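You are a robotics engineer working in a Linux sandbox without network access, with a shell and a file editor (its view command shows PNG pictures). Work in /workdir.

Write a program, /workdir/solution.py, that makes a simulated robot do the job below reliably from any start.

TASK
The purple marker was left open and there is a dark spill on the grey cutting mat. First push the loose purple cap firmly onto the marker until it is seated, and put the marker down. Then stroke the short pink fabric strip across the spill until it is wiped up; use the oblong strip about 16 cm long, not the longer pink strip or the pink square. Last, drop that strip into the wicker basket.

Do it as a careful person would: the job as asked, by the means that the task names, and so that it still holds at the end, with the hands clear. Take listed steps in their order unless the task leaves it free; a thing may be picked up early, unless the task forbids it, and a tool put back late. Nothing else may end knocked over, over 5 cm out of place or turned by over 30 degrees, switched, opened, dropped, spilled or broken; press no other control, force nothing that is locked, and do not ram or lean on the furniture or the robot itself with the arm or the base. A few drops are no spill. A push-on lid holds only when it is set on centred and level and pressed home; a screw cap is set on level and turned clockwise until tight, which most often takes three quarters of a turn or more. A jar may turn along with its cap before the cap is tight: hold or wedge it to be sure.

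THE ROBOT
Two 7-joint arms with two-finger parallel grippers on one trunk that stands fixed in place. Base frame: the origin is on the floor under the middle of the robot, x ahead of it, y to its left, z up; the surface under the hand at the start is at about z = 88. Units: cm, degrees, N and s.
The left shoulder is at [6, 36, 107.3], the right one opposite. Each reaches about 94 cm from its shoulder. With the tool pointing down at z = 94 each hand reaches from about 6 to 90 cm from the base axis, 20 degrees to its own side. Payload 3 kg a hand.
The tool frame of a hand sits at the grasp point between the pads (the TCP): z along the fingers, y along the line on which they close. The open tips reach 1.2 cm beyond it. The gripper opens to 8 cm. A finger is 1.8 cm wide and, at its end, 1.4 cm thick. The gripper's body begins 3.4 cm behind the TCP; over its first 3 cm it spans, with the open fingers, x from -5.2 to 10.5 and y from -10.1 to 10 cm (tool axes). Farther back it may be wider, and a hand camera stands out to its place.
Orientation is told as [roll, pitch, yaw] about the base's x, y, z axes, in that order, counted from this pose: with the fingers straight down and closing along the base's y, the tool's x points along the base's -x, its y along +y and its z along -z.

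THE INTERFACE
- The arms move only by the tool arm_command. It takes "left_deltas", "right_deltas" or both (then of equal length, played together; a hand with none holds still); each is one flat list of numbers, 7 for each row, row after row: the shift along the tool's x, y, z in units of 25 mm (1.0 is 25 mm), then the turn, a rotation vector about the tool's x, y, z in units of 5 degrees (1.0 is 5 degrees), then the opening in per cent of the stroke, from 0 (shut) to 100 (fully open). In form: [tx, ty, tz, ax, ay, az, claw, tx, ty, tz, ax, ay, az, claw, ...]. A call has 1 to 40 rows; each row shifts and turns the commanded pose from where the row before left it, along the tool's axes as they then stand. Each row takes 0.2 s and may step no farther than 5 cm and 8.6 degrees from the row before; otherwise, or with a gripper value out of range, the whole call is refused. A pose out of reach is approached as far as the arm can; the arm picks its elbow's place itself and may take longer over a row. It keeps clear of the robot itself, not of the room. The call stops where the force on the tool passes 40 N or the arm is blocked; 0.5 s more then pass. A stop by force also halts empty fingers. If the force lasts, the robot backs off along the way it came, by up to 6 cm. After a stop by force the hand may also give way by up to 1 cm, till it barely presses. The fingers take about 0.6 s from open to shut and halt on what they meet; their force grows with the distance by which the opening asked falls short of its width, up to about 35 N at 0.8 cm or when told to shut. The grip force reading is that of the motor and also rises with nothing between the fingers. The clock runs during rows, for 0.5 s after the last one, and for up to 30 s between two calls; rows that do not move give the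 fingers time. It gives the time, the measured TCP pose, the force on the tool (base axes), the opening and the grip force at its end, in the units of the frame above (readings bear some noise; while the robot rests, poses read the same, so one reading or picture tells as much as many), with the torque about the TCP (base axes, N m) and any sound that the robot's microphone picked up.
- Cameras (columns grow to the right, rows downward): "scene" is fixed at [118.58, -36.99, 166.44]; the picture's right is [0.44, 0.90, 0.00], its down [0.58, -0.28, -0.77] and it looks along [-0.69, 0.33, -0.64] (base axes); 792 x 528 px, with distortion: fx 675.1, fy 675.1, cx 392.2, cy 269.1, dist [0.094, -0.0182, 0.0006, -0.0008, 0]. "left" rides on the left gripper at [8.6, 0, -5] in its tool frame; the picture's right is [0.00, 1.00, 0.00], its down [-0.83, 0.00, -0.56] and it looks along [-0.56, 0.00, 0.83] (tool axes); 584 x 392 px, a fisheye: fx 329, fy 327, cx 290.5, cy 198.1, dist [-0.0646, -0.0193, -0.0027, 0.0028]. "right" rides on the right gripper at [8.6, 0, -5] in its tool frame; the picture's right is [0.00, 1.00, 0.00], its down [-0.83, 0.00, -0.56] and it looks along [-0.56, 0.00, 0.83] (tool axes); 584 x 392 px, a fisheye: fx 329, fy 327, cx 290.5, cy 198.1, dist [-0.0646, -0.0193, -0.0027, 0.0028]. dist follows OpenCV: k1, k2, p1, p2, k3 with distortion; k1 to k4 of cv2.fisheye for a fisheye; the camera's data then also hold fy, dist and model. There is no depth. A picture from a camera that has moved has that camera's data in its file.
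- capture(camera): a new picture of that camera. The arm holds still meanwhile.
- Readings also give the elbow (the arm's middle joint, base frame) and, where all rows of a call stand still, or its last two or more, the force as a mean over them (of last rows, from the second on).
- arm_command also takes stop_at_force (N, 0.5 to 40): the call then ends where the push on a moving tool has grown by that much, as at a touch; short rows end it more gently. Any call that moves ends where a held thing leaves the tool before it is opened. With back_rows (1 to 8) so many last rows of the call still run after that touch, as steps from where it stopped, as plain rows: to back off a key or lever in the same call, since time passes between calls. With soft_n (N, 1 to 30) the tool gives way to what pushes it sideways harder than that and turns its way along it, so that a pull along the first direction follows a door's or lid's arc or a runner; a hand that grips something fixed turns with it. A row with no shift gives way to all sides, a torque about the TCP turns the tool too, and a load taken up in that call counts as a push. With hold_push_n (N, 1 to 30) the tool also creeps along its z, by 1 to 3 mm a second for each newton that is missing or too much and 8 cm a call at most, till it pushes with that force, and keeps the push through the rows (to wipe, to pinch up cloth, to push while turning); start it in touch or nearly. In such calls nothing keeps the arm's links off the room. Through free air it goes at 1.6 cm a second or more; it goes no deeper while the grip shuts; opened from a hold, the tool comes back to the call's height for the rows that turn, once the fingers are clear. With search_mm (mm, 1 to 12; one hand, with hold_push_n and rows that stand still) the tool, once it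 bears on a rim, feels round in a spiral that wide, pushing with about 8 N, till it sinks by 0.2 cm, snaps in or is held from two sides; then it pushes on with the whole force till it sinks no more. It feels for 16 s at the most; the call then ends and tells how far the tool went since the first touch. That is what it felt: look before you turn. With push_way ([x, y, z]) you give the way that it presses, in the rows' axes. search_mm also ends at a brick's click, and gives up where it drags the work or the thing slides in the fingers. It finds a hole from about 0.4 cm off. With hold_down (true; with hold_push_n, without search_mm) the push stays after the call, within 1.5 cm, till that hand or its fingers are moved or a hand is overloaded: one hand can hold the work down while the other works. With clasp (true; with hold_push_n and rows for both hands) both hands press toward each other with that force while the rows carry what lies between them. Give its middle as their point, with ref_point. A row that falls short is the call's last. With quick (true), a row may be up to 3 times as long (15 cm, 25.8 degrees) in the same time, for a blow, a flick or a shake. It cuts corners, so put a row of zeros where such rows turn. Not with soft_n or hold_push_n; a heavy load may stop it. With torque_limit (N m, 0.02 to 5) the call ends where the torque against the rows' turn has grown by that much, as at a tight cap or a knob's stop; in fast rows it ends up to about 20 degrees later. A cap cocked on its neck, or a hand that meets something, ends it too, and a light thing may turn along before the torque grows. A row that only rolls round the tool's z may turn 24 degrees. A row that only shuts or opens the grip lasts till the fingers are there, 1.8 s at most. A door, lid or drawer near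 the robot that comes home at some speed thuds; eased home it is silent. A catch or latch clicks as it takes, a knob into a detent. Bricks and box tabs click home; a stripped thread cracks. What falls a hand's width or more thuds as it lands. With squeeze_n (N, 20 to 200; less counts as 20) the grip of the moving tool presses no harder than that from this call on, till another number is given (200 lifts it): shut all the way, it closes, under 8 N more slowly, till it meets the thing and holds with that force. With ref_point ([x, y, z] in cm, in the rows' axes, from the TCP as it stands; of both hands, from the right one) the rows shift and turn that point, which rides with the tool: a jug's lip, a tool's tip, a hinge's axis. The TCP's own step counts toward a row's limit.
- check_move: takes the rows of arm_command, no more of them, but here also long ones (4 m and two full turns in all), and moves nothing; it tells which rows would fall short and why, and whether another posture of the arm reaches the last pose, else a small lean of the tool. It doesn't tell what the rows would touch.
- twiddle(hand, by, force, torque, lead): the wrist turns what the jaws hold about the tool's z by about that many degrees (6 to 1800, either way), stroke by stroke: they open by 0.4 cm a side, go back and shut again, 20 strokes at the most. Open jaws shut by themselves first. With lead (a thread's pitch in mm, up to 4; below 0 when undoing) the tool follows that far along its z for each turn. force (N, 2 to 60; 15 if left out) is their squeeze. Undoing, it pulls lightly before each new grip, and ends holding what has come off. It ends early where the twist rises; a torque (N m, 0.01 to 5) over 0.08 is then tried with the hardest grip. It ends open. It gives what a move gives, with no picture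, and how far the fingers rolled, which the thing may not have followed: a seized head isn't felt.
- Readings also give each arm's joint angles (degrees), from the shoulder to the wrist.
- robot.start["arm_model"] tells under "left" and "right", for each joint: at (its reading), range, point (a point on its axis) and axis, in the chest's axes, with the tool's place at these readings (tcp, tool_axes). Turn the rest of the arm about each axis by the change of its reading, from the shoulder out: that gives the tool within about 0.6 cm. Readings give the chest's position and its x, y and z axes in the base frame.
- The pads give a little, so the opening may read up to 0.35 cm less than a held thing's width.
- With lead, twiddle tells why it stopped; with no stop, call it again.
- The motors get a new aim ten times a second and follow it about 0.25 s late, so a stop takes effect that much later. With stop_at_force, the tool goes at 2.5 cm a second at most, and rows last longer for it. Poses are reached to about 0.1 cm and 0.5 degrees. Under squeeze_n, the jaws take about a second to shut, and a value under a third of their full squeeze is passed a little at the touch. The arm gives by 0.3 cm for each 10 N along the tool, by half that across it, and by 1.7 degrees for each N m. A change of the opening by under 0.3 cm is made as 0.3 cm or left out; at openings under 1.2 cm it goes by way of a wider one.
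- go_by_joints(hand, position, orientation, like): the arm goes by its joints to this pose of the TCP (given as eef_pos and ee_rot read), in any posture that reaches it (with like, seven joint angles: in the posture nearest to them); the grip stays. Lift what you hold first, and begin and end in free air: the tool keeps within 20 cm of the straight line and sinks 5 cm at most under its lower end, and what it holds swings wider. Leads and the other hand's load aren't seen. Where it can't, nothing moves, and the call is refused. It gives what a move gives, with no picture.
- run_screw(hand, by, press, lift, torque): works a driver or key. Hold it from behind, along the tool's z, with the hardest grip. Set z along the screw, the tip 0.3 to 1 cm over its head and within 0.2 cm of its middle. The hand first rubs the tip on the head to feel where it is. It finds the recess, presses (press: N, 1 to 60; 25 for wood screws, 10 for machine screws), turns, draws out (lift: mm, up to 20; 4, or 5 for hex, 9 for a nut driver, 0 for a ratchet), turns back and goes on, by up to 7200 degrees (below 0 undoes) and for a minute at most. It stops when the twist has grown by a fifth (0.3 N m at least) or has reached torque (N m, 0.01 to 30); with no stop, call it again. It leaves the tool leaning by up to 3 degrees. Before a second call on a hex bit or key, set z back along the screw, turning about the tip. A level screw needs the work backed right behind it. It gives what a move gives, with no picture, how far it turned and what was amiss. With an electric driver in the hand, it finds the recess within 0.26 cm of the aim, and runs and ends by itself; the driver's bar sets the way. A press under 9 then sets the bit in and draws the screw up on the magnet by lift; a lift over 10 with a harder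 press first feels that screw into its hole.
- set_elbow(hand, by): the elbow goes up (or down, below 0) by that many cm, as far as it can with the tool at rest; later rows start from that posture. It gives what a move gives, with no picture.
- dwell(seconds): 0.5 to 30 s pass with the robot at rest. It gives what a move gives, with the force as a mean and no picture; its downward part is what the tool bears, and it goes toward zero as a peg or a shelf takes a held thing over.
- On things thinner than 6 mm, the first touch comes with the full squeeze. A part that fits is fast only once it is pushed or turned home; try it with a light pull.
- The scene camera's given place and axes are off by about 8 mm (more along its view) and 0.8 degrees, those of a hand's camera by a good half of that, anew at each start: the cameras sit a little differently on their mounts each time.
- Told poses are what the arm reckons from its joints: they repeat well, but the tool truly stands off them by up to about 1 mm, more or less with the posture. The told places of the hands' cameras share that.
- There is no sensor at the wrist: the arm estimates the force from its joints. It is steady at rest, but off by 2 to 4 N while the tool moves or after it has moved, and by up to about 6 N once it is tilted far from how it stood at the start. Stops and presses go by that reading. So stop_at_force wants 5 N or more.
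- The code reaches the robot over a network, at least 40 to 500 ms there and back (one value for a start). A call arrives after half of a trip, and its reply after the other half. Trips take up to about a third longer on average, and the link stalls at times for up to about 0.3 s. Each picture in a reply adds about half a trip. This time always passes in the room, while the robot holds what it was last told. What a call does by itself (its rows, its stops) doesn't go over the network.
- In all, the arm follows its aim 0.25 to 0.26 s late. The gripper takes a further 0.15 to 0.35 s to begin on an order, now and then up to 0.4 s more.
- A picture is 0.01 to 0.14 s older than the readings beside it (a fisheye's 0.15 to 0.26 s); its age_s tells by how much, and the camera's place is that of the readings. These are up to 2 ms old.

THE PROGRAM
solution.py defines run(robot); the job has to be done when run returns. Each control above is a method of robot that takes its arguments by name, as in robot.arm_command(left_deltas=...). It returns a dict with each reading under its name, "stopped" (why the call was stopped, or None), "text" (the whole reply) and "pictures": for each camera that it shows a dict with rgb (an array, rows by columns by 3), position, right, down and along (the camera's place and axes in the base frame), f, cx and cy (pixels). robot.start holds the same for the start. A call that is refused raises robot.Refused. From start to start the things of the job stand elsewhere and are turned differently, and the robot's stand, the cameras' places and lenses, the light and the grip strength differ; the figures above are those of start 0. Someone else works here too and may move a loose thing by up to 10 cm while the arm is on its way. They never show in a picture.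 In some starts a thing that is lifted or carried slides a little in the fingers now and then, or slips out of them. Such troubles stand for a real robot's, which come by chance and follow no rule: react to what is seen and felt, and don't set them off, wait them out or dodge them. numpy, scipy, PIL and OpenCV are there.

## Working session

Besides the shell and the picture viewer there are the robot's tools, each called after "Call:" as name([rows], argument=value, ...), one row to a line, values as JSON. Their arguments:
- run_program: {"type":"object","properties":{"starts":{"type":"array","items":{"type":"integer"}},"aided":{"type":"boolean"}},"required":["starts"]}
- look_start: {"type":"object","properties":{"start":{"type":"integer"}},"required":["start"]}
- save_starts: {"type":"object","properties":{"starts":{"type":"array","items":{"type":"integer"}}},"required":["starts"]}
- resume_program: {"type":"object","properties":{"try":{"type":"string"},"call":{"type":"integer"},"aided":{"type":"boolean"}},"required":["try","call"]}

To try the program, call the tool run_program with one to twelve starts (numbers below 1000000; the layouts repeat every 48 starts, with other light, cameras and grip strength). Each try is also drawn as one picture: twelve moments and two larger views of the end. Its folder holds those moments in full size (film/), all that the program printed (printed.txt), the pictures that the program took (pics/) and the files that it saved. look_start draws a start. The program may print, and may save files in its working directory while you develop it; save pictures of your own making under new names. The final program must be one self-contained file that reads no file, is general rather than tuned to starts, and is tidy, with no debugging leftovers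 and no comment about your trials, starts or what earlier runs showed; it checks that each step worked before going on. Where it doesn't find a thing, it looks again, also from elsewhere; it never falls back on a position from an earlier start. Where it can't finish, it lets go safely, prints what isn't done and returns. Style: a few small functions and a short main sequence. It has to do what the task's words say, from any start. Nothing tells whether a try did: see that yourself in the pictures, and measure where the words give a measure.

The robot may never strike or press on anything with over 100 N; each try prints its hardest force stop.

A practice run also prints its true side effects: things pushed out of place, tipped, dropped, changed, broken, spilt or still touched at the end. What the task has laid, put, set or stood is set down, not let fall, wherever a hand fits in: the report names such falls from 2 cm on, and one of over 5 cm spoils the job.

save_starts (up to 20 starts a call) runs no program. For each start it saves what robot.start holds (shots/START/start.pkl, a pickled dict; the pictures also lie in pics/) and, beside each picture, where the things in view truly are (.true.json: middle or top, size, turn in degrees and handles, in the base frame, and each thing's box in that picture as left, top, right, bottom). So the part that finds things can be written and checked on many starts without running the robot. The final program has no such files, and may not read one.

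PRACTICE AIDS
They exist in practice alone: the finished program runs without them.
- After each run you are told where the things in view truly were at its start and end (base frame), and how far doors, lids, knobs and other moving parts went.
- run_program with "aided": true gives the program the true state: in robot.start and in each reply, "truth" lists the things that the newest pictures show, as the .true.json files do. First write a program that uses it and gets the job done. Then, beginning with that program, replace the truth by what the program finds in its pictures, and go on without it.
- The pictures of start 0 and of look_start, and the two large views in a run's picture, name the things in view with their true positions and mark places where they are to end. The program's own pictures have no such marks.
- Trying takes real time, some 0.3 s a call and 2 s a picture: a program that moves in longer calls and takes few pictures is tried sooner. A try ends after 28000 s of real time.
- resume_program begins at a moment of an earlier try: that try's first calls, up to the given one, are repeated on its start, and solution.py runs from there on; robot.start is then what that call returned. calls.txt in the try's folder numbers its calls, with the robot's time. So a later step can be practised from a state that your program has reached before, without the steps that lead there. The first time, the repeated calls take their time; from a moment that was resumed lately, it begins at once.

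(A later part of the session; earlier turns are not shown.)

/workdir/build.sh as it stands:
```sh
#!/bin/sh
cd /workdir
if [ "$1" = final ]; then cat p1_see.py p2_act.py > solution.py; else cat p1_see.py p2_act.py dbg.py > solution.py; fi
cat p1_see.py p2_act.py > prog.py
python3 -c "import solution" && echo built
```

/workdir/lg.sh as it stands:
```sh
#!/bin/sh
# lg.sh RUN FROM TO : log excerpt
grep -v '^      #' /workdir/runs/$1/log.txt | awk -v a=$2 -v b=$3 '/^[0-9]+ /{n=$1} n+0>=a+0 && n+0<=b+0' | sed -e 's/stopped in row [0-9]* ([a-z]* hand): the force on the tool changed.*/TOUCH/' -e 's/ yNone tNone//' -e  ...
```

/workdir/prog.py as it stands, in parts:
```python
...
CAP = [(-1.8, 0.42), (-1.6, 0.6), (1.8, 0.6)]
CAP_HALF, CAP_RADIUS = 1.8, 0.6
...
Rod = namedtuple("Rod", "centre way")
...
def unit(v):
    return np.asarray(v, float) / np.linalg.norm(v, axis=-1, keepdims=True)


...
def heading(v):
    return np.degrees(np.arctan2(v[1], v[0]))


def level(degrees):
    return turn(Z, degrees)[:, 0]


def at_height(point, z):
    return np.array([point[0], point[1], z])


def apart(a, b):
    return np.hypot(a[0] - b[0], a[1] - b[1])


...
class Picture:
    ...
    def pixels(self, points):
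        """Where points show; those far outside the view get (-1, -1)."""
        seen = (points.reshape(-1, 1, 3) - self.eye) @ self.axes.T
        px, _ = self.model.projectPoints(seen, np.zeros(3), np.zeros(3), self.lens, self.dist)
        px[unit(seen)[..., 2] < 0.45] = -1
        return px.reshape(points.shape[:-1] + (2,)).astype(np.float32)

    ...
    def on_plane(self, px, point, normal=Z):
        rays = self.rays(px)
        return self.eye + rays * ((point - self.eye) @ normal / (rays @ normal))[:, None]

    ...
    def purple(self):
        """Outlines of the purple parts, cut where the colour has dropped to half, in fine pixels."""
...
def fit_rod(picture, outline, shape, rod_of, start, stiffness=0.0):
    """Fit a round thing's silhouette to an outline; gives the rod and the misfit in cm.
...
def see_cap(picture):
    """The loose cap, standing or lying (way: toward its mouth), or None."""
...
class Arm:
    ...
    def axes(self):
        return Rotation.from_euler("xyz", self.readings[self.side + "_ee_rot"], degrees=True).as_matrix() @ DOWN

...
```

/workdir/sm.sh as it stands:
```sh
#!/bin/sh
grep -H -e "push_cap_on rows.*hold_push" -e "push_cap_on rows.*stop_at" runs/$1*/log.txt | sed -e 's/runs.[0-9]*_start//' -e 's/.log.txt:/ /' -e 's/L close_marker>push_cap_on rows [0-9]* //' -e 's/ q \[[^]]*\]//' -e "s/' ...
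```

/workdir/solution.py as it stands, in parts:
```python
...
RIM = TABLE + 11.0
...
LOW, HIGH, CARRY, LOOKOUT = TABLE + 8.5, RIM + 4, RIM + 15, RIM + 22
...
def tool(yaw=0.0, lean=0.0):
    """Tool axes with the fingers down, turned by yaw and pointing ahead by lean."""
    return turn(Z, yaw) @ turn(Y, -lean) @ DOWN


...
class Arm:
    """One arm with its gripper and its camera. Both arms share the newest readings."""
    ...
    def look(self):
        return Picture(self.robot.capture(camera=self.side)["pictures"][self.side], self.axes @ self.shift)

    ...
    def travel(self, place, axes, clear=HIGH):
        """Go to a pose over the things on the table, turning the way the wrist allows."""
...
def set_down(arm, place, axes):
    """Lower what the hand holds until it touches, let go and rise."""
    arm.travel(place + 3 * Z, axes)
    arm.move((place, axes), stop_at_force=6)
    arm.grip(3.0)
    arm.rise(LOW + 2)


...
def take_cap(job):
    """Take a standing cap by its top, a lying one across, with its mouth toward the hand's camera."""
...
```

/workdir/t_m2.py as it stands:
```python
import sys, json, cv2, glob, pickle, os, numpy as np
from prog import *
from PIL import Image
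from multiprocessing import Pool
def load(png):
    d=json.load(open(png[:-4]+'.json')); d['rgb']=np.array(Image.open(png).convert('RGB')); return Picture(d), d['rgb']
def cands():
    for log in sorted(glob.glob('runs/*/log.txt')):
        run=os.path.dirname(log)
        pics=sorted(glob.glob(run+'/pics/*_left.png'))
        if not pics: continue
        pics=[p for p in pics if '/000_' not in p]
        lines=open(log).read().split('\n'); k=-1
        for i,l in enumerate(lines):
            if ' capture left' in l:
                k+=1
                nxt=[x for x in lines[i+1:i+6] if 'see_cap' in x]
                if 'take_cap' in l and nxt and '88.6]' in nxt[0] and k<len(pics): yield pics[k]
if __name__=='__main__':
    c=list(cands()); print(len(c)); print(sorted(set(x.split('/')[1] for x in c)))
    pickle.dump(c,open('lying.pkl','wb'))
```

Call:
run_program(starts=[24,31,26,20,13], aided=true)

```text
start 24: the program ran to its end; ended at 141 s after 95 calls; force stops 0; side effects: none; picture: runs/024_start24/film.png
truly, at the start (base frame, cm): purple fabric marker middle [39.9, 9.9, 88.5], turned -86.0 degrees; short pink fabric strip middle [76.7, 15.6, 88.3], its own corners [[73.6, 23.6, 88.3], [73.5, 7.6, 88.3], [79.8, 7.6, 88.3], [80.0, 23.7, 88.3]], 100% lying open; wicker basket middle [41.4, -35.3, 93.5], turned 52.0 degrees; thread tension dial middle [73.7, -30.1, 112.3], turned to 90.0 degrees (shut 0.0, open 180.0); thread take-up lever middle [75.1, -33.7, 114.1], slid to 0.0 (shut -0.1, open 4.0); start and stop key middle [74.3, -29.5, 105.5], slid to -0.0 (shut 0.0, open 0.3); backstitch key middle [74.4, -31.8, 105.5], slid to -0.0 (shut 0.0, open 0.3); needle bar middle [78.5, -30.8, 102.9], slid to 0.0 (shut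 0.0, open 3.0); sewing speed slider middle [75.0, -46.5, 112.6], slid to 0.0 (shut 0.0, open 4.4); presser bar middle [80.2, -30.6, 102.3], slid to 0.8 (shut 0.0, open 0.8); purple marker cap middle [34.8, 19.6, 89.8], turned -86.0 degrees; bobbin cover middle [72.0, -31.2, 95.5], slid to 0.0 (shut 0.0, open 3.4); bobbin middle [73.9, -31.1, 94.7], turned -86.0 degrees; blue star square middle [56.4, -12.9, 88.0], its own corners [[49.8, -8.1, 88.0], [51.6, -19.4, 88.0], [62.9, -17.7, 88.0], [61.1, -6.4, 88.0]], 100% lying open; presser foot middle [79.7, -30.6, 97.3], slid to -0.0 (shut 0.0, open 0.4); pink flower square middle [56.9, -26.9, 88.0], its own corners [[51.5, -20.9, 88.0], [51.0, -32.3, 88.0], [62.3, -32.9, 88.0], [62.9, -21.5, 88.0]], 100% lying open
truly, at the end (base frame, cm): purple fabric marker middle [37.7, 9.6, 88.6], turned -86.0 degrees; short pink fabric strip middle [76.7, 15.6, 88.3], its own corners [[73.6, 23.6, 88.3], [73.5, 7.6, 88.3], [79.8, 7.6, 88.3], [80.0, 23.7, 88.3]], 100% lying open; wicker basket middle [41.4, -35.3, 93.5], turned 52.0 degrees; purple marker cap middle [43.3, 10.0, 88.6], turned 89.0 degrees; clear quilting ruler middle [65.5, 66.2, 88.5], turned -86.0 degrees; long pink fabric strip middle [54.2, 89.3, 88.3], its own corners [[42.3, 89.6, 88.3], [43.9, 83.5, 88.3], [65.7, 89.0, 88.3], [64.9, 95.2, 88.3]], 100% lying open; blue and cream quilt unit middle [68.8, 59.8, 88.3], its own corners [[54.8, 64.3, 88.3], [55.8, 53.4, 88.3], [82.3, 55.4, 88.3], [81.4, 66.3, 88.3]], 100% lying open; blue star square middle [56.4, -12.9, 88.0], its own corners [[49.8, -8.1, 88.0], [51.6, -19.4, 88.0], [62.9, -17.7, 88.0], [61.1, -6.4, 88.0]], 100% lying open; grey cutting mat middle [76.8, 54.9, 88.1], turned -86.0 degrees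; red dotted scrap middle [43.7, -30.7, 88.9], its own corners [[41.0, -34.1, 88.8], [47.7, -32.1, 88.9], [46.4, -27.2, 88.9], [39.7, -29.3, 88.9]], 100% lying open; pink flower square middle [56.9, -26.9, 88.0], its own corners [[51.5, -20.9, 88.0], [51.0, -32.3, 88.0], [62.3, -32.9, 88.0], [62.9, -21.5, 88.0]], 100% lying open; bobbin middle [69.2, -17.4, 88.6], turned -86.0 degrees; small pieced scrap middle [80.0, 87.8, 88.3], its own corners [[79.1, 89.7, 88.3], [78.2, 86.9, 88.3], [80.7, 86.3, 88.3], [82.1, 88.3, 88.3]], 100% lying open
truly, parts that move: thread tension dial turns from 0 (shut) to 180 (open) degrees: 90 at the start, 90 to 90 on the way, 90 at the end; thread take-up lever slides from -1 (shut) to 40 (open) mm: 0 at the start, 0 to 0 on the way, 0 at the end; start and stop key slides from 0 (shut) to 3 (open) mm: -0 at the start, -0 to -0 on the way, -0 at the end; backstitch key slides from 0 (shut) to 3 (open) mm: -0 at the start, -0 to -0 on the way, -0 at the end; needle bar slides from 0 (shut) to 30 (open) mm: 0 at the start, 0 to 0 on the way, 0 at the end; sewing speed slider slides from 0 (shut) to 44 (open) mm: 0 at the start, 0 to 0 on the way, 0 at the end; presser bar slides from 0 (shut) to 8 (open) mm: 8 at the start, 8 to 8 on the way, 8 at the end; bobbin cover slides from 0 (shut) to 34 (open) mm: 0 at the start, 0 to 0 on the way, 0 at the end
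[64 t81] it is not between the fingers
[95 t141] capped

start 31: the program ran to its end; ended at 171 s after 97 calls; force stops 0; side effects: none; picture: runs/024_start31/film.png
truly, at the start (base frame, cm): purple fabric marker middle [44.7, 6.1, 88.5], turned -93.0 degrees; short pink fabric strip middle [81.9, 7.3, 88.3], its own corners [[79.8, 15.6, 88.3], [77.7, -0.3, 88.3], [84.0, -1.0, 88.3], [86.1, 14.9, 88.3]], 100% lying open; wicker basket middle [50.3, -46.2, 93.5], turned 16.0 degrees; thread tension dial middle [73.3, -37.7, 112.3], turned to 90.0 degrees (shut 0.0, open 180.0); thread take-up lever middle [74.3, -41.5, 114.1], slid to 0.0 (shut -0.1, open 4.0); start and stop key middle [73.9, -37.2, 105.5], slid to -0.0 (shut 0.0, open 0.3); backstitch key middle [73.8, -39.6, 105.5], slid to -0.0 (shut 0.0, open 0.3); purple marker cap middle [40.7, 16.3, 89.8], turned -93.0 degrees; pink flower square middle [57.1, -32.5, 88.0], its own corners [[52.4, -25.9, 88.0], [50.5, -37.1, 88.0], [61.7, -39.1, 88.0], [63.6, -27.9, 88.0]], 100% lying open; blue star square middle [58.2, -18.6, 88.0], its own corners [[52.3, -13.0, 88.0], [52.7, -24.4, 88.0], [64.1, -24.1, 88.0], [63.6, -12.7, 88.0]], 100% lying open; needle bar middle [78.0, -39.0, 102.9], slid to 0.0 (shut 0.0, open 3.0); sewing speed slider middle [72.6, -54.1, 112.6], slid to 0.0 (shut 0.0, open 4.4); bobbin cover middle [71.4, -38.6, 95.5], slid to 0.0 (shut 0.0, open 3.4); red dotted scrap middle [54.9, -43.8, 88.9], its own corners [[50.7, -45.0, 88.9], [57.3, -47.3, 88.8], [59.0, -42.6, 88.9], [52.4, -40.3, 88.9]], 100% lying open; presser bar middle [79.7, -39.0, 102.3], slid to 0.8 (shut 0.0, open 0.8); bobbin middle [73.4, -38.7, 94.7], turned -93.0 degrees
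truly, at the end (base frame, cm): purple fabric marker middle [42.6, 5.9, 88.6], turned -91.0 degrees; short pink fabric strip middle [81.9, 7.3, 88.3], its own corners [[79.8, 15.6, 88.3], [77.7, -0.3, 88.3], [84.0, -1.0, 88.3], [86.1, 14.9, 88.3]], 100% lying open; wicker basket middle [50.3, -46.2, 93.5], turned 16.0 degrees; purple marker cap middle [48.2, 5.6, 88.6], turned -91.0 degrees; blue star square middle [58.2, -18.6, 88.0], its own corners [[52.3, -13.0, 88.0], [52.7, -24.4, 88.0], [64.1, -24.1, 88.0], [63.6, -12.7, 88.0]], 100% lying open; clear quilting ruler middle [76.9, 58.9, 88.5], turned -93.0 degrees; blue and cream quilt unit middle [79.3, 52.1, 88.3], its own corners [[66.0, 58.3, 88.3], [65.7, 47.3, 88.3], [92.2, 46.1, 88.3], [92.7, 57.0, 88.3]], 100% lying open; pink flower square middle [57.1, -32.5, 88.0], its own corners [[52.4, -25.9, 88.0], [50.5, -37.1, 88.0], [61.7, -39.1, 88.0], [63.6, -27.9, 88.0]], 100% lying open; bobbin middle [70.4, -24.6, 88.6], turned -93.0 degrees
truly, parts that move: thread tension dial turns from 0 (shut) to 180 (open) degrees: 90 at the start, 90 to 90 on the way, 90 at the end; thread take-up lever slides from -1 (shut) to 40 (open) mm: 0 at the start, 0 to 0 on the way, 0 at the end; start and stop key slides from 0 (shut) to 3 (open) mm: -0 at the start, -0 to -0 on the way, -0 at the end; backstitch key slides from 0 (shut) to 3 (open) mm: -0 at the start, -0 to -0 on the way, -0 at the end; needle bar slides from 0 (shut) to 30 (open) mm: 0 at the start, 0 to 0 on the way, 0 at the end; sewing speed slider slides from 0 (shut) to 44 (open) mm: 0 at the start, 0 to 0 on the way, 0 at the end; bobbin cover slides from 0 (shut) to 34 (open) mm: 0 at the start, 0 to 0 on the way, 0 at the end; presser bar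 slides from 0 (shut) to 8 (open) mm: 8 at the start, 8 to 8 on the way, 8 at the end
[66 t103] it is not between the fingers
[97 t171] capped

start 26: the program ran to its end; ended at 149 s after 86 calls; force stops 0; side effects: none; picture: runs/024_start26/film.png
truly, at the start (base frame, cm): purple fabric marker middle [41.8, 14.4, 88.5], turned -94.0 degrees; short pink fabric strip middle [79.0, 14.6, 88.3], its own corners [[77.1, 23.0, 88.3], [74.7, 7.2, 88.3], [80.9, 6.3, 88.3], [83.4, 22.1, 88.3]], 100% lying open; wicker basket middle [40.5, -21.1, 93.5], turned 96.0 degrees; thread tension dial middle [69.3, -30.2, 112.3], turned to 90.0 degrees (shut 0.0, open 180.0); purple marker cap middle [38.1, 24.7, 89.8], turned -94.0 degrees; start and stop key middle [70.0, -29.6, 105.5], slid to -0.0 (shut 0.0, open 0.3); backstitch key middle [69.8, -32.0, 105.5], slid to -0.0 (shut 0.0, open 0.3); blue star square middle [54.7, -10.6, 88.0], its own corners [[48.9, -4.9, 88.0], [49.1, -16.3, 88.0], [60.5, -16.3, 88.0], [60.3, -4.9, 88.0]], 100% lying open; red dotted scrap middle [38.9, -16.1, 88.8], its own corners [[39.4, -20.5, 88.8], [42.7, -14.3, 88.9], [38.4, -11.8, 88.8], [35.0, -18.0, 88.8]], 100% lying open; needle bar middle [74.0, -31.6, 102.9], slid to 0.0 (shut 0.0, open 3.0)
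truly, at the end (base frame, cm): purple fabric marker middle [39.5, 14.4, 88.6], turned -94.0 degrees; short pink fabric strip middle [79.0, 14.6, 88.3], its own corners [[77.1, 23.0, 88.3], [74.7, 7.2, 88.3], [80.9, 6.3, 88.3], [83.4, 22.1, 88.3]], 100% lying open; wicker basket middle [40.5, -21.1, 93.5], turned 96.0 degrees; purple marker cap middle [45.1, 14.1, 88.6], turned -93.0 degrees; blue star square middle [54.7, -10.6, 88.0], its own corners [[48.9, -4.9, 88.0], [49.1, -16.3, 88.0], [60.5, -16.3, 88.0], [60.3, -4.9, 88.0]], 100% lying open; red dotted scrap middle [38.9, -16.1, 88.8], its own corners [[39.4, -20.5, 88.8], [42.7, -14.3, 88.9], [38.4, -11.8, 88.8], [35.0, -18.0, 88.8]], 100% lying open; clear quilting ruler middle [75.4, 66.3, 88.5], turned -94.0 degrees; blue and cream quilt unit middle [77.6, 59.5, 88.3], its own corners [[64.5, 66.0, 88.3], [63.8, 55.1, 88.3], [90.3, 53.2, 88.3], [91.0, 64.1, 88.3]], 100% lying open; green dotted scrap middle [41.0, -26.0, 88.8], its own corners [[45.0, -27.7, 88.9], [41.3, -21.8, 88.8], [37.0, -24.3, 88.8], [40.7, -30.3, 88.8]], 100% lying open; pink flower square middle [53.2, -24.5, 88.0], its own corners [[48.7, -17.8, 88.0], [46.5, -29.0, 88.0], [57.7, -31.3, 88.0], [59.9, -20.1, 88.0]], 100% lying open; bobbin middle [66.7, -16.9, 88.6], turned -94.0 degrees
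truly, parts that move: thread tension dial turns from 0 (shut) to 180 (open) degrees: 90 at the start, 90 to 90 on the way, 90 at the end; start and stop key slides from 0 (shut) to 3 (open) mm: -0 at the start, -0 to -0 on the way, -0 at the end; backstitch key slides from 0 (shut) to 3 (open) mm: -0 at the start, -0 to -0 on the way, -0 at the end; needle bar slides from 0 (shut) to 30 (open) mm: 0 at the start, 0 to 0 on the way, 0 at the end; sewing speed slider slides from 0 (shut) to 44 (open) mm: 0 at the start, 0 to 0 on the way, 0 at the end; stitch length dial turns from 0 (shut) to 180 (open) degrees: 60 at the start, 60 to 60 on the way, 60 at the end; bobbin winder shaft turns from 0 (shut) to 360 (open) degrees: 0 at the start, 0 to 0 on the way, 0 at the end; bobbin winder lever slides from 0 (shut) to 12 (open) mm: 0 at the start, 0 to 0 on the way, 0 at the end
[86 t149] capped

start 20: the program ran to its end; ended at 15 s after 14 calls; force stops 0; side effects: marker/cap tipped; picture: runs/024_start20/film.png
truly, at the start (base frame, cm): purple fabric marker middle [41.5, -12.4, 88.5], turned -94.0 degrees; short pink fabric strip middle [78.8, -12.3, 88.3], its own corners [[76.9, -4.0, 88.3], [74.4, -19.7, 88.3], [80.6, -20.7, 88.3], [83.2, -4.8, 88.3]], 100% lying open; wicker basket middle [34.4, -64.0, 93.5], turned 80.0 degrees; thread tension dial middle [68.9, -57.1, 112.3], turned to 90.0 degrees (shut 0.0, open 180.0); thread take-up lever middle [69.8, -60.8, 114.1], slid to 0.0 (shut -0.1, open 4.0); start and stop key middle [69.6, -56.5, 105.5], slid to -0.0 (shut 0.0, open 0.3); backstitch key middle [69.4, -58.9, 105.5], slid to -0.0 (shut 0.0, open 0.3); blue star square middle [54.4, -37.5, 88.0], its own corners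 [[48.6, -31.8, 88.0], [48.7, -43.2, 88.0], [60.1, -43.1, 88.0], [60.0, -31.8, 88.0]], 100% lying open; pink flower square middle [52.8, -51.4, 88.0], its own corners [[48.4, -44.6, 88.0], [46.1, -55.8, 88.0], [57.3, -58.1, 88.0], [59.5, -47.0, 88.0]], 100% lying open; bobbin cover middle [67.0, -57.9, 95.5], slid to 0.0 (shut 0.0, open 3.4); red dotted scrap middle [34.2, -58.8, 88.8], its own corners [[33.5, -63.1, 88.8], [38.4, -58.1, 88.8], [34.9, -54.6, 88.8], [30.0, -59.6, 88.8]], 100% lying open; sewing speed slider middle [67.7, -73.4, 112.6], slid to 0.0 (shut 0.0, open 4.4); presser bar middle [75.3, -58.5, 102.3], slid to 0.8 (shut 0.0, open 0.8); bobbin middle [69.0, -58.1, 94.7], turned -94.0 degrees; bobbin middle [66.4, -43.8, 88.6], turned -94.0 degrees; purple marker cap middle [37.9, -2.1, 89.8], turned -94.0 degrees
truly, at the end (base frame, cm): purple fabric marker middle [41.5, -12.4, 88.5], turned -94.0 degrees; short pink fabric strip middle [78.8, -12.3, 88.3], its own corners [[76.9, -4.0, 88.3], [74.4, -19.7, 88.3], [80.6, -20.7, 88.3], [83.2, -4.8, 88.3]], 100% lying open; wicker basket middle [34.4, -64.0, 93.5], turned 80.0 degrees; purple marker cap middle [42.2, -0.6, 88.6], turned -75.0 degrees; thread tension dial middle [68.9, -57.1, 112.3], turned to 90.0 degrees (shut 0.0, open 180.0); thread take-up lever middle [69.8, -60.8, 114.1], slid to 0.0 (shut -0.1, open 4.0); start and stop key middle [69.6, -56.5, 105.5], slid to -0.0 (shut 0.0, open 0.3); backstitch key middle [69.4, -58.9, 105.5], slid to -0.0 (shut 0.0, open 0.3); sewing speed slider middle [67.7, -73.4, 112.6], slid to 0.0 (shut 0.0, open 4.4); pink flower square middle [52.8, -51.4, 88.0], its own corners [[48.4, -44.6, 88.0], [46.1, -55.8, 88.0], [57.3, -58.1, 88.0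], [59.5, -47.0, 88.0]], 100% lying open; bobbin cover middle [67.0, -57.9, 95.5], slid to 0.0 (shut 0.0, open 3.4); red dotted scrap middle [34.2, -58.8, 88.8], its own corners [[33.5, -63.1, 88.8], [38.4, -58.1, 88.8], [34.9, -54.6, 88.8], [30.0, -59.6, 88.8]], 100% lying open; blue star square middle [54.4, -37.5, 88.0], its own corners [[48.6, -31.8, 88.0], [48.7, -43.2, 88.0], [60.1, -43.1, 88.0], [60.0, -31.8, 88.0]], 100% lying open; bobbin middle [69.0, -58.1, 94.7], turned -94.0 degrees; presser bar middle [75.3, -58.5, 102.3], slid to 0.8 (shut 0.0, open 0.8); presser foot lever middle [76.4, -65.2, 105.0], turned to 0.0 degrees (shut 0.0, open 50.0)
truly, parts that move: thread tension dial turns from 0 (shut) to 180 (open) degrees: 90 at the start, 90 to 90 on the way, 90 at the end; thread take-up lever slides from -1 (shut) to 40 (open) mm: 0 at the start, 0 to 0 on the way, 0 at the end; start and stop key slides from 0 (shut) to 3 (open) mm: -0 at the start, -0 to -0 on the way, -0 at the end; backstitch key slides from 0 (shut) to 3 (open) mm: -0 at the start, -0 to -0 on the way, -0 at the end; bobbin cover slides from 0 (shut) to 34 (open) mm: 0 at the start, 0 to 0 on the way, 0 at the end; sewing speed slider slides from 0 (shut) to 44 (open) mm: 0 at the start, 0 to 0 on the way, 0 at the end; presser bar slides from 0 (shut) to 8 (open) mm: 8 at the start, 8 to 8 on the way, 8 at the end; feed dog switch slides from 0 (shut) to 20 (open) mm: 0 at the start, 0 to 0 on the way, 0 at the end
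.py", line 888, in _run
    L.travel(np.array([42, 20 + job.home.centre[1], 95.]), tool(45, 28), clear=LOW); L.move((at_height(L.place, 91.0), L.axes), stop_at_force=6); L.grip(3.0); L.rise(HIGH)
    ~~~~~~~~^^^^^^^^^^^^^^^^^^^^^^^^^^^^^^^^^^^^^^^^^^^^^^^^^^^^^^^^^^^^^^^^^^^^^^^
  File "solution.py", line 461, in travel
    self.move(*[self.reachable(*pose) for pose in poses + ends[1:]])
    ~~~~~~~~~^^^^^^^^^^^^^^^^^^^^^^^^^^^^^^^^^^^^^^^^^^^^^^^^^^^^^^^
  File "solution.py", line 436, in move
    stopped = self.play(rows, **options)
  File "solution.py", line 421, in play
    raise Failed("a held thing slipped out of the fingers")
<run_path>.Failed: a held thing slipped out of the fingers

start 13: the program ran to its end; ended at 112 s after 85 calls; force stops 0; side effects: none; picture: runs/024_start13/film.png
truly, at the start (base frame, cm): purple fabric marker middle [40.5, 5.6, 88.5], turned -88.0 degrees; short pink fabric strip middle [77.5, 9.8, 88.3], its own corners [[74.7, 17.9, 88.3], [74.0, 1.9, 88.3], [80.3, 1.6, 88.3], [81.1, 17.7, 88.3]], 100% lying open; wicker basket middle [36.1, -19.6, 93.5], turned -65.0 degrees; thread tension dial middle [72.6, -35.8, 112.3], turned to 90.0 degrees (shut 0.0, open 180.0); thread take-up lever middle [73.9, -39.5, 114.1], slid to 0.0 (shut -0.1, open 4.0); start and stop key middle [73.2, -35.2, 105.5], slid to -0.0 (shut 0.0, open 0.3); backstitch key middle [73.3, -37.6, 105.5], slid to -0.0 (shut 0.0, open 0.3); needle bar middle [77.4, -36.7, 102.9], slid to 0.0 (shut 0.0, open 3.0); presser bar middle [79.1, -36.6, 102.3], slid to 0.8 (shut 0.0, open 0.8); sewing speed slider middle [73.3, -52.2, 112.6], slid to 0.0 (shut 0.0, open 4.4); bobbin cover middle [70.9, -36.9, 95.5], slid to 0.0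 (shut 0.0, open 3.4); presser foot middle [78.6, -36.6, 97.3], slid to -0.0 (shut 0.0, open 0.4); bobbin middle [72.8, -36.8, 94.7], turned -88.0 degrees; feed dogs middle [77.9, -36.6, 95.5], slid to 0.0 (shut 0.0, open 0.3); thread spool middle [81.5, -56.0, 119.8], turned -88.0 degrees; bobbin middle [68.6, -22.9, 88.6], turned -88.0 degrees
truly, at the end (base frame, cm): purple fabric marker middle [38.5, 9.3, 88.6], turned -88.0 degrees; short pink fabric strip middle [77.5, 9.8, 88.3], its own corners [[74.7, 17.9, 88.3], [74.0, 1.9, 88.3], [80.3, 1.6, 88.3], [81.1, 17.7, 88.3]], 100% lying open; wicker basket middle [36.1, -19.6, 93.5], turned -65.0 degrees; purple marker cap middle [44.2, 9.5, 88.6], turned -85.0 degrees; long pink fabric strip middle [57.9, 84.3, 88.3], its own corners [[46.1, 85.1, 88.3], [47.4, 78.9, 88.3], [69.4, 83.5, 88.3], [68.9, 89.8, 88.3]], 100% lying open; green dotted scrap middle [34.1, -15.0, 88.8], its own corners [[29.7, -14.7, 88.8], [35.1, -19.2, 88.8], [38.4, -15.4, 88.8], [33.0, -10.9, 88.8]], 100% lying open; clear quilting ruler middle [68.3, 60.8, 88.5], turned -88.0 degrees; blue and cream quilt unit middle [71.3, 54.2, 88.3], its own corners [[57.5, 59.3, 88.3], [58.1, 48.4, 88.3], [84.6, 49.3, 88.3], [84.2, 60.2, 88.3]], 100% lying open; blue star square middle [56.0, -17.9, 88.0], its own corners [[49.7, -12.9, 88.0], [51.0, -24.2, 88.0], [62.3, -22.9, 88.0], [61.0, -11.6, 88.0]], 100% lying open; red dotted scrap middle [39.2, -23.8, 88.8], its own corners [[37.3, -19.8, 88.8], [36.1, -26.7, 88.8], [41.0, -27.7, 88.8], [42.2, -20.8, 88.8]], 100% lying open; grey cutting mat middle [79.1, 49.0, 88.1], turned -88.0 degrees
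truly, parts that move: thread tension dial turns from 0 (shut) to 180 (open) degrees: 90 at the start, 90 to 90 on the way, 90 at the end; thread take-up lever slides from -1 (shut) to 40 (open) mm: 0 at the start, 0 to 0 on the way, 0 at the end; start and stop key slides from 0 (shut) to 3 (open) mm: -0 at the start, -0 to -0 on the way, -0 at the end; backstitch key slides from 0 (shut) to 3 (open) mm: -0 at the start, -0 to -0 on the way, -0 at the end; needle bar slides from 0 (shut) to 30 (open) mm: 0 at the start, 0 to 0 on the way, 0 at the end; presser bar slides from 0 (shut) to 8 (open) mm: 8 at the start, 8 to 8 on the way, 8 at the end; sewing speed slider slides from 0 (shut) to 44 (open) mm: 0 at the start, 0 to 0 on the way, 0 at the end; bobbin cover slides from 0 (shut) to 34 (open) mm: 0 at the start, 0 to 0 on the way, 0 at the end
[85 t112] capped
```

```bash
cd /workdir && ./sm.sh 024 | cut -c1-170; ./lg.sh 024_start24 60 64 150 | grep -v "^6[14]"; ./lg.sh 024_start31 62 66 150 | grep -v "^6[36]"; cat > t_m3.py <<'EOF'
from t_m2 import *
def one(f):
    p,rgb=load(f)
    if p.eye[2]>112: return
    cap=see_cap(p)
    if not cap or cap.way[2] or apart(cap.centre,p.eye)>12 or abs(p.axes[0,2])>0.1: return
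    u,v=p.pixels(cap.centre).astype(int)
    near = Rod(cap.centre, cap.way * np.sign(cap.way @ (p.eye - cap.centre)))
    return f, tuple(near), float(unit(p.eye-cap.centre)@near.way), p.eye[2]
if __name__=='__main__':
    fs=sorted(glob.glob('runs/024_*/pics/*_left.png'))+pickle.load(open('lying.pkl','rb'))[:12]
    r=[x for x in Pool(4).map(one,fs) if x]
    pickle.dump(r,open('lying2.pkl','wb')); print(len(r))
    tiles=[]
    for i,(f,near,fac,z) in enumerate(r):
        p,rgb=load(f); near=Rod(*near)
        u,v=p.pixels(near.centre+1.0*near.way).astype(int); h=int(600/np.linalg.norm(p.eye-near.centre))
        pad=np.pad(rgb,((h,h),(h,h),(0,0))); t=cv2.resize(pad[v:v+2*h,u:u+2*h],(110,110),interpolation=cv2.INTER_CUBIC)
        def br(points): return cv2.remap(p.value, p.pixels(points[None]), None, cv2.INTER_LINEAR)
        end = near.centre + np.outer(np.linspace(CAP_HALF - 0.4, CAP_HALF + 0.2, 13), near.way)
        cv2.putText(t,'%d %.2f'%(i,br(end).min()/np.median(br(end-CAP_HALF*near.way))),(2,12),0,0.45,(255,0,0),1); tiles.append(t)
    while len(tiles)%13: tiles.append(tiles[0]*0)
    Image.fromarray(np.vstack([np.hstack(tiles[i:i+13]) for i in range(0,len(tiles),13)])).save('v/a.png')
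EOF
python3 t_m3.py
```

```text
13 72 t87.5 L _run>close_marker>push_cap_on rows 10 {'stop_at_force': 5} [53.74,16.7,105.14] F [1.9,0.8,2.7] gf 38.5 TOUCH
13 73 t91.8 L _run>close_marker>push_cap_on rows 3 {15 s3} [53.45,15.54,104.44] F [1.2,1.2,1.8] gf 39.2 : [-0.28, -0.99, -0.61];  SANK
13 74 t93.6 L _run>close_marker>push_cap_on rows 6 {15} [53.35,15.2,104.14] F [6.1,11.2,5.4] gf 39.1 
13 75 t95.4 L _run>close_marker>push_cap_on rows 6 {18} [53.36,15.06,104.06] F [6.5,14.7,5.1] gf 39.1 
13 76 t97.2 L _run>close_marker>push_cap_on rows 6 {21} [53.28,14.91,103.95] F [7.8,17.3,5.9] gf 39.0 heard: snap
24 85 t116.5 L _run>close_marker>push_cap_on rows 10 {'stop_at_force': 5} [53.58,16.68,105.04] F [0.5,3.2,-1.5] gf 21.6 TOUCH
24 86 t123.9 L _run>close_marker>push_cap_on rows 3 {15 s3} [53.22,15.55,104.23] F [-0.5,2.5,-0.2] gf 21.7 : [-0.34, -0.98, -0.65]; heard: snap;  SANK
26 74 t116.6 L _run>close_marker>push_cap_on rows 10 {'stop_at_force': 5} [53.54,16.59,104.87] F [2.4,1.8,0.3] gf 31.2 TOUCH
26 75 t127.5 L _run>close_marker>push_cap_on rows 3 {15 s3} [53.3,15.47,104.04] F [1.4,0.8,1.8] gf 30.8 : [-0.17, -0.99, -0.74];  SANK
26 76 t129.5 L _run>close_marker>push_cap_on rows 6 {15} [53.23,15.02,103.79] F [4.2,11.7,5.2] gf 31.6 
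26 77 t131.5 L _run>close_marker>push_cap_on rows 6 {18} [53.16,14.87,103.66] F [4.8,15.3,6.6] gf 31.6 heard: snap
31 85 t141.7 L _run>close_marker>push_cap_on rows 10 {'stop_at_force': 5} [53.63,16.71,104.89] F [0.2,1.9,1.2] gf 34.5 TOUCH
31 86 t149.1 L _run>close_marker>push_cap_on rows 3 {15 s3} [53.31,15.61,103.98] F [-0.3,3.1,1.4] gf 34.2 : [-0.26, -0.97, -0.8];  SANK
31 87 t151.1 L _run>close_marker>push_cap_on rows 6 {15} [53.24,15.27,103.77] F [3.3,11.4,5.4] gf 33.7 
31 88 t153.2 L _run>close_marker>push_cap_on rows 6 {18} [53.16,15.06,103.66] F [4.6,16.3,6.1] gf 33.6 heard: snap
60 capture right _run>take_marker>approach
      TRUE mk [39.9,9.9,88.5] y-86.0 t90 | cap [41.5,66.1,95.5] y97.0 t75
      -> see_marker ([40.11,10.0,88.55] [1.0,0.07,0.0]) 0.0s
62 t78.9 R _run>take_marker>pick rows 4 {'stop_at_force': 8} [40.05,10.02,89.4] [0.2,-0.1,4.6] F [-0.2,-0.6,-0.4] gap 1.12 2.99 gf 0.0 
63 capture right _run>take_marker>pick
      TRUE mk [37.9,2.1,88.5] y-100.0 t90 | cap [41.5,66.1,95.5] y97.0 t75
      -> shows_purple 0.0 0.0s
!! it is not between the fingers
62 capture right _run>take_marker>approach
      TRUE mk [44.7,6.1,88.5] y-93.0 t90 | cap [41.6,66.0,95.5] y87.0 t75
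      -> see_marker ([44.84,6.14,88.55] [1.0,-0.05,0.0]) 0.0s
64 t100.8 R _run>take_marker>pick rows 4 {'stop_at_force': 8} [44.85,6.19,89.35] [0.0,-0.1,-3.1] F [0.5,-1.6,1.3] gap 1.13 3.01 gf 0.0 
65 capture right _run>take_marker>pick
      TRUE mk [42.4,10.7,88.5] y-90.0 t90 | cap [41.6,66.0,95.5] y87.0 t75
      -> shows_purple 0.0 0.0s
!! it is not between the fingers
56
```

View /workdir/v/a.png

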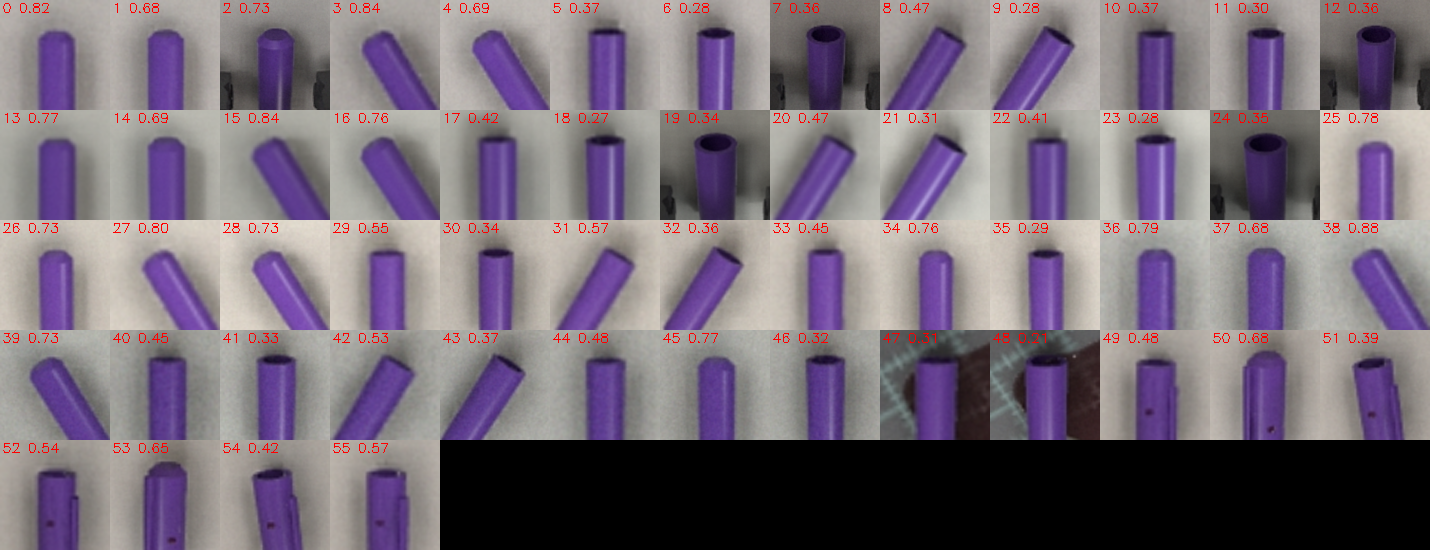

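```bash
cd /workdir && cat > t_m4.py <<'EOF'
from t_m2 import *
closed_ids={0,1,2,3,4,13,14,15,16,25,26,27,28,34,36,37,38,39,45,50,53}
def one(a):
    i,(f,near,fac,z)=a
    p,rgb=load(f); near=Rod(*near)
    o=min(p.purple(),key=lambda c:np.linalg.norm(c.mean(0)-p.pixels(near.centre)))
    pts=p.on_plane(o,near.centre)-near.centre
    al,ac=pts@near.way, pts@np.cross(Z,near.way)
    w=[np.ptp(ac[al>al.max()-d]) for d in (0.15,0.25,0.35,0.8)]+[np.ptp(ac[al<al.min()+d]) for d in (0.15,0.25)]
    # corner reach
    c=[ (al+s*ac).max()-al.max()-(s*ac)[al>al.max()-0.8].max() for s in (1,-1)]
    c2=[ (-al+s*ac).max()+al.min()-(s*ac)[al<al.min()+0.8].max() for s in (1,-1)]
    m=[fit_rod(p,o,CAP,lambda n: Rod(at_height(n,near.centre[2]),level(n[2])),np.r_[near.centre[:2],heading(s*near.way)])[1] for s in (1,-1)]
    return i, i in closed_ids, round(z), np.round(w,2), round(sum(c),2), round(sum(c2),2), np.round(m[1]-m[0],3)
if __name__=='__main__':
    r=Pool(4).map(one,list(enumerate(pickle.load(open('lying2.pkl','rb')))))
    for x in sorted(r,key=lambda x:(x[2],x[1])): print(*x)
EOF
python3 t_m4.py
```

```text
7 False 96 [0.94 1.09 1.15 1.16 0.75 0.91] -0.5 -0.59 0.015
12 False 96 [0.94 1.08 1.14 1.16 0.71 0.85] -0.52 -0.63 0.014
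24 False 96 [1.01 1.2  1.27 1.29 0.75 0.92] -0.55 -0.7 -0.007
19 False 97 [1.02 1.2  1.27 1.28 0.76 0.9 ] -0.52 -0.68 -0.006
2 True 97 [0.73 0.92 1.09 1.13 0.78 0.92] -0.68 -0.62 0.01
41 False 103 [1.1  1.21 1.23 1.23 0.79 1.03] -0.42 -0.63 0.002
14 True 103 [0.9  1.09 1.21 1.23 0.99 1.16] -0.57 -0.54 -0.021
28 True 103 [0.9  1.04 1.11 1.15 0.93 1.07] -0.52 -0.49 0.005
6 False 104 [0.99 1.11 1.13 1.19 0.84 1.03] -0.48 -0.55 0.01
9 False 104 [1.   1.15 1.19 1.22 0.76 0.99] -0.47 -0.63 0.01
11 False 104 [1.03 1.12 1.17 1.18 0.81 1.  ] -0.39 -0.57 0.011
18 False 104 [1.07 1.18 1.23 1.26 0.8  0.99] -0.43 -0.66 0.015
21 False 104 [1.03 1.21 1.26 1.29 0.77 0.99] -0.49 -0.69 0.005
23 False 104 [1.03 1.19 1.21 1.27 0.75 0.99] -0.49 -0.69 0.009
30 False 104 [0.99 1.08 1.11 1.13 0.75 0.92] -0.41 -0.62 0.012
32 False 104 [1.05 1.14 1.16 1.18 0.75 0.93] -0.39 -0.65 0.012
35 False 104 [1.04 1.09 1.11 1.11 0.71 0.93] -0.34 -0.61 0.011
43 False 104 [1.13 1.24 1.26 1.29 0.76 1.  ] -0.41 -0.68 0.003
46 False 104 [1.1  1.18 1.25 1.25 0.81 0.99] -0.41 -0.64 0.006
48 False 104 [1.14 1.3  1.31 1.33 0.8  1.01] -0.46 -0.73 -0.01
51 False 104 [1.1  1.25 1.28 1.3  1.02 1.2 ] -0.47 -0.57 -0.01
54 False 104 [1.15 1.22 1.24 1.28 1.   1.18] -0.4 -0.59 -0.008
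1 True 104 [0.89 1.06 1.11 1.13 0.94 1.06] -0.5 -0.51 -0.001
4 True 104 [0.95 1.08 1.16 1.2  0.95 1.11] -0.52 -0.52 -0.002
16 True 104 [0.93 1.15 1.22 1.27 0.97 1.16] -0.59 -0.53 -0.026
26 True 104 [0.82 0.96 1.08 1.1  0.89 1.04] -0.54 -0.5 0.008
34 True 104 [0.87 1.03 1.07 1.1  0.93 1.05] -0.51 -0.44 0.008
37 True 104 [0.94 1.1  1.17 1.2  1.   1.13] -0.53 -0.5 -0.02
39 True 104 [0.91 1.11 1.21 1.26 0.98 1.18] -0.58 -0.54 -0.024
45 True 104 [1.   1.12 1.19 1.22 1.   1.12] -0.51 -0.5 -0.021
50 True 104 [0.83 1.07 1.17 1.35 0.95 1.11] -0.74 -0.64 -0.014
53 True 104 [0.89 1.05 1.2  1.36 0.96 1.14] -0.72 -0.63 -0.014
5 False 110 [1.07 1.16 1.17 1.17 0.82 0.98] -0.37 -0.52 0.01
8 False 110 [1.06 1.15 1.17 1.2  0.75 1.  ] -0.37 -0.63 0.01
10 False 110 [1.03 1.12 1.12 1.13 0.85 0.99] -0.37 -0.53 0.008
17 False 110 [1.16 1.18 1.2  1.21 0.86 1.02] -0.28 -0.56 0.02
20 False 110 [1.11 1.2  1.22 1.26 0.77 0.99] -0.39 -0.68 0.018
22 False 110 [1.11 1.18 1.2  1.21 0.86 1.02] -0.37 -0.57 0.016
29 False 110 [1.02 1.09 1.13 1.14 0.86 0.99] -0.39 -0.52 0.007
31 False 110 [1.07 1.15 1.15 1.16 0.78 0.92] -0.38 -0.62 0.01
33 False 110 [1.06 1.09 1.09 1.12 0.79 0.95] -0.29 -0.59 0.008
40 False 110 [1.16 1.18 1.18 1.19 0.88 1.04] -0.28 -0.6 0.016
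42 False 110 [1.17 1.22 1.23 1.25 0.8  1.02] -0.29 -0.64 0.025
44 False 110 [1.11 1.2  1.22 1.22 0.81 0.97] -0.37 -0.64 0.019
47 False 110 [1.11 1.25 1.29 1.31 0.87 1.03] -0.41 -0.63 0.003
49 False 110 [1.14 1.19 1.24 1.27 0.99 1.18] -0.34 -0.57 -0.003
52 False 110 [1.07 1.16 1.16 1.19 1.01 1.17] -0.4 -0.56 -0.014
55 False 110 [1.09 1.21 1.23 1.26 1.06 1.2 ] -0.41 -0.51 -0.007
0 True 110 [0.92 1.08 1.12 1.15 0.97 1.13] -0.48 -0.44 -0.005
3 True 110 [0.93 1.07 1.16 1.19 1.03 1.13] -0.49 -0.45 -0.005
13 True 110 [1.03 1.14 1.16 1.17 1.03 1.12] -0.4 -0.44 -0.018
15 True 110 [0.98 1.15 1.19 1.23 1.04 1.19] -0.48 -0.46 -0.024
25 True 110 [0.87 1.   1.07 1.1  0.98 1.07] -0.5 -0.42 -0.002
27 True 110 [0.88 1.06 1.12 1.15 1.   1.13] -0.5 -0.42 -0.002
36 True 110 [0.98 1.09 1.16 1.16 1.   1.14] -0.46 -0.48 -0.023
38 True 110 [0.91 1.09 1.17 1.22 1.09 1.2 ] -0.54 -0.46 -0.029
```

```bash
cd /workdir && cat > x4.py <<'EOF'


def _run(robot):
    readings = dict(robot.start)
    job = SimpleNamespace(left=Arm(robot, "left", readings), right=Arm(robot, "right", readings), capped=False, used=False)
    L = job.left; L.travel(np.array([50, 25, 110.]), tool())
    def rows(poses):
        place, axes, out = L.place, L.axes, []
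        for p, a in poses:
            out += [*((p - place) @ axes / 2.5), *(Rotation.from_matrix(axes.T @ a).as_rotvec(degrees=True) / 5), 50.]; place, axes = p, a
        return [float(v) for v in out]
    for yaw, lean in ((0, 0), (0, -15), (-90, -15), (-170, -15)):
        for x in (26, 29, 32, 35, 38, 41):
            p = np.array([x, 36, 90.])
            r = robot._r.check_move(left_deltas=rows([(at_height(p, HIGH), tool(yaw, lean)), (p, tool(yaw, lean))]))
            w = p - 21.4 * tool(yaw, lean)[:, 2] - L.shoulder
            robot.w('CM', yaw, lean, x, round(np.hypot(*w[:2]), 1), r['text'][:260].replace('\n', ' '))
    job.basket = Rod(np.array([41.2, -37.4, RIM]), level(-109))
    cap = see_cap(L.look())
    for spot in ((62, 28), (56, 36), None):
        for end in (1, -1):
            way = cap.way * np.sign(cap.way[1]) * end
            for tw, hs in ((0, (HIGH, LOW)), (-25 * end, (LOW,))):
                for h in hs:
                    L.opening = 3.0
                    L.travel(at_height(cap.centre + 0.7 * way, h), tool(heading(way) + tw, -15))
                    c = see_cap(L.look())
                    if c and not c.way[2]: cap = c; way = cap.way * np.sign(cap.way @ way)
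        if spot:
            job.cap = cap; take_cap(job); set_down(L, at_height(spot, 89.75), L.axes); cap = see_cap(L.look())
EOF
./build.sh; cat x4.py >> solution.py
```

```text
built
```

Call:
resume_program(try="runs/022_start19", call=33, aided=true)

```text
start 19: the program ran to its end; ended at 85 s after 53 calls; force stops 0; side effects: marker/cap tipped; picture: runs/025_start19/film.png
truly, at the start (base frame, cm): purple fabric marker middle [39.4, 9.7, 88.5], turned -86.0 degrees; short pink fabric strip middle [76.2, 15.0, 88.3], its own corners [[73.2, 23.0, 88.3], [72.9, 7.0, 88.3], [79.2, 7.0, 88.3], [79.5, 23.1, 88.3]], 100% lying open; wicker basket middle [41.2, -37.4, 93.5], turned -109.0 degrees; start and stop key middle [73.3, -30.0, 105.5], slid to -0.0 (shut 0.0, open 0.3); backstitch key middle [73.5, -32.4, 105.5], slid to -0.0 (shut 0.0, open 0.3); purple marker cap middle [34.3, 19.4, 89.8], turned -86.0 degrees; needle bar middle [77.6, -31.4, 102.9], slid to 0.0 (shut 0.0, open 3.0); blue star square middle [55.6, -13.3, 88.0], its own corners [[49.1, -8.5, 88.0], [50.8, -19.7, 88.0], [62.1, -18.1, 88.0], [60.3, -6.9, 88.0]], 100% lying open; presser bar middle [79.3, -31.2, 102.3], slid to 0.8 (shut 0.0, open 0.8); bobbin cover middle [71.0, -31.8, 95.5], slid to 0.0 (shut 0.0, open 3.4); sewing speed slider middle [73.9, -47.0, 112.6], slid to 0.0 (shut 0.0, open 4.4); pink flower square middle [56.0, -27.3, 88.0], its own corners [[50.6, -21.2, 88.0], [50.0, -32.6, 88.0], [61.3, -33.4, 88.0], [62.0, -22.0, 88.0]], 100% lying open; bobbin middle [68.4, -17.9, 88.6], turned -86.0 degrees; bobbin middle [73.0, -31.6, 94.7], turned -86.0 degrees; presser foot middle [78.7, -31.3, 97.3], slid to -0.0 (shut 0.0, open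 0.4)
truly, at the end (base frame, cm): purple fabric marker middle [39.2, 9.7, 88.5], turned -83.0 degrees; short pink fabric strip middle [76.2, 15.0, 88.3], its own corners [[73.2, 23.0, 88.3], [72.9, 7.0, 88.3], [79.2, 7.0, 88.3], [79.5, 23.1, 88.3]], 100% lying open; wicker basket middle [41.2, -37.4, 93.5], turned -109.0 degrees; purple marker cap middle [59.1, 32.3, 88.9], turned 8.0 degrees; cream fabric offcut middle [81.2, 20.2, 88.4], its own corners [[78.6, 24.5, 88.4], [78.9, 21.0, 88.4], [85.6, 14.8, 88.3], [87.7, 17.6, 88.3]], 100% lying open; blue fabric offcut middle [81.8, 14.5, 88.3], its own corners [[80.0, 19.7, 88.3], [81.5, 7.6, 88.3], [85.1, 8.0, 88.3], [83.2, 14.7, 88.3]], 100% lying open; sewing speed slider middle [73.9, -47.0, 112.6], slid to 0.0 (shut 0.0, open 4.4); grey cutting mat middle [76.6, 54.3, 88.1], turned -86.0 degrees; blue and cream quilt unit middle [68.6, 59.3, 88.3], its own corners [[54.7, 63.9, 88.3], [55.6, 53.0, 88.3], [82.1, 54.8, 88.3], [81.3, 65.6, 88.3]], 100% lying open; red dotted scrap middle [40.5, -42.5, 88.8], its own corners [[41.9, -38.4, 88.8], [36.3, -42.6, 88.8], [39.2, -46.6, 88.8], [44.8, -42.4, 88.9]], 100% lying open; stitch length dial middle [72.8, -59.1, 103.0], turned to 60.0 degrees (shut 0.0, open 180.0); thread tension dial middle [72.8, -30.7, 112.3], turned to 90.0 degrees (shut 0.0, open 180.0); green dotted scrap middle [42.9, -32.7, 88.9], its own corners [[40.0, -29.4, 88.8], [40.8, -36.4, 88.8], [45.8, -35.9, 88.9], [45.0, -29.0, 88.9]], 100% lying open; small green curve template middle [97.2, 23.5, 88.7], turned -86.0 degrees; thread spool middle [82.3, -50.6, 119.8], turned -86.0 degrees; large green curve template middle [98.0, 24.5, 88.4], turned -86.0 degrees
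truly, parts that move: start and stop key slides from 0 (shut) to 3 (open) mm: -0 at the start, -0 to -0 on the way, -0 at the end; backstitch key slides from 0 (shut) to 3 (open) mm: -0 at the start, -0 to -0 on the way, -0 at the end; needle bar slides from 0 (shut) to 30 (open) mm: 0 at the start, 0 to 0 on the way, 0 at the end; presser bar slides from 0 (shut) to 8 (open) mm: 8 at the start, 8 to 8 on the way, 8 at the end; bobbin cover slides from 0 (shut) to 34 (open) mm: 0 at the start, 0 to 0 on the way, 0 at the end; sewing speed slider slides from 0 (shut) to 44 (open) mm: 0 at the start, 0 to 0 on the way, 0 at the end; presser foot slides from 0 (shut) to 4 (open) mm: -0 at the start, -0 to -0 on the way, -0 at the end; stitch length dial turns from 0 (shut) to 180 (open) degrees: 60 at the start, 60 to 60 on the way, 60 at the end
; take_cap(job); set_down(L, at_height(spot, 89.75), L.axes); cap = see_cap(L.look())
                                  ~~~~~~~~^^^^^^^^^^^^^^^^^^^^^^^^^^^^^^^^^^^
  File "solution.py", line 575, in set_down
    arm.travel(place + 3 * Z, axes)
    ~~~~~~~~~~^^^^^^^^^^^^^^^^^^^^^
  File "solution.py", line 461, in travel
    self.move(*[self.reachable(*pose) for pose in poses + ends[1:]])
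    ~~~~~~~~~^^^^^^^^^^^^^^^^^^^^^^^^^^^^^^^^^^^^^^^^^^^^^^^^^^^^^^^
  File "solution.py", line 436, in move
    stopped = self.play(rows, **options)
  File "solution.py", line 421, in play
    raise Failed("a held thing slipped out of the fingers")
<run_path>.Failed: a held thing slipped out of the fingers
```

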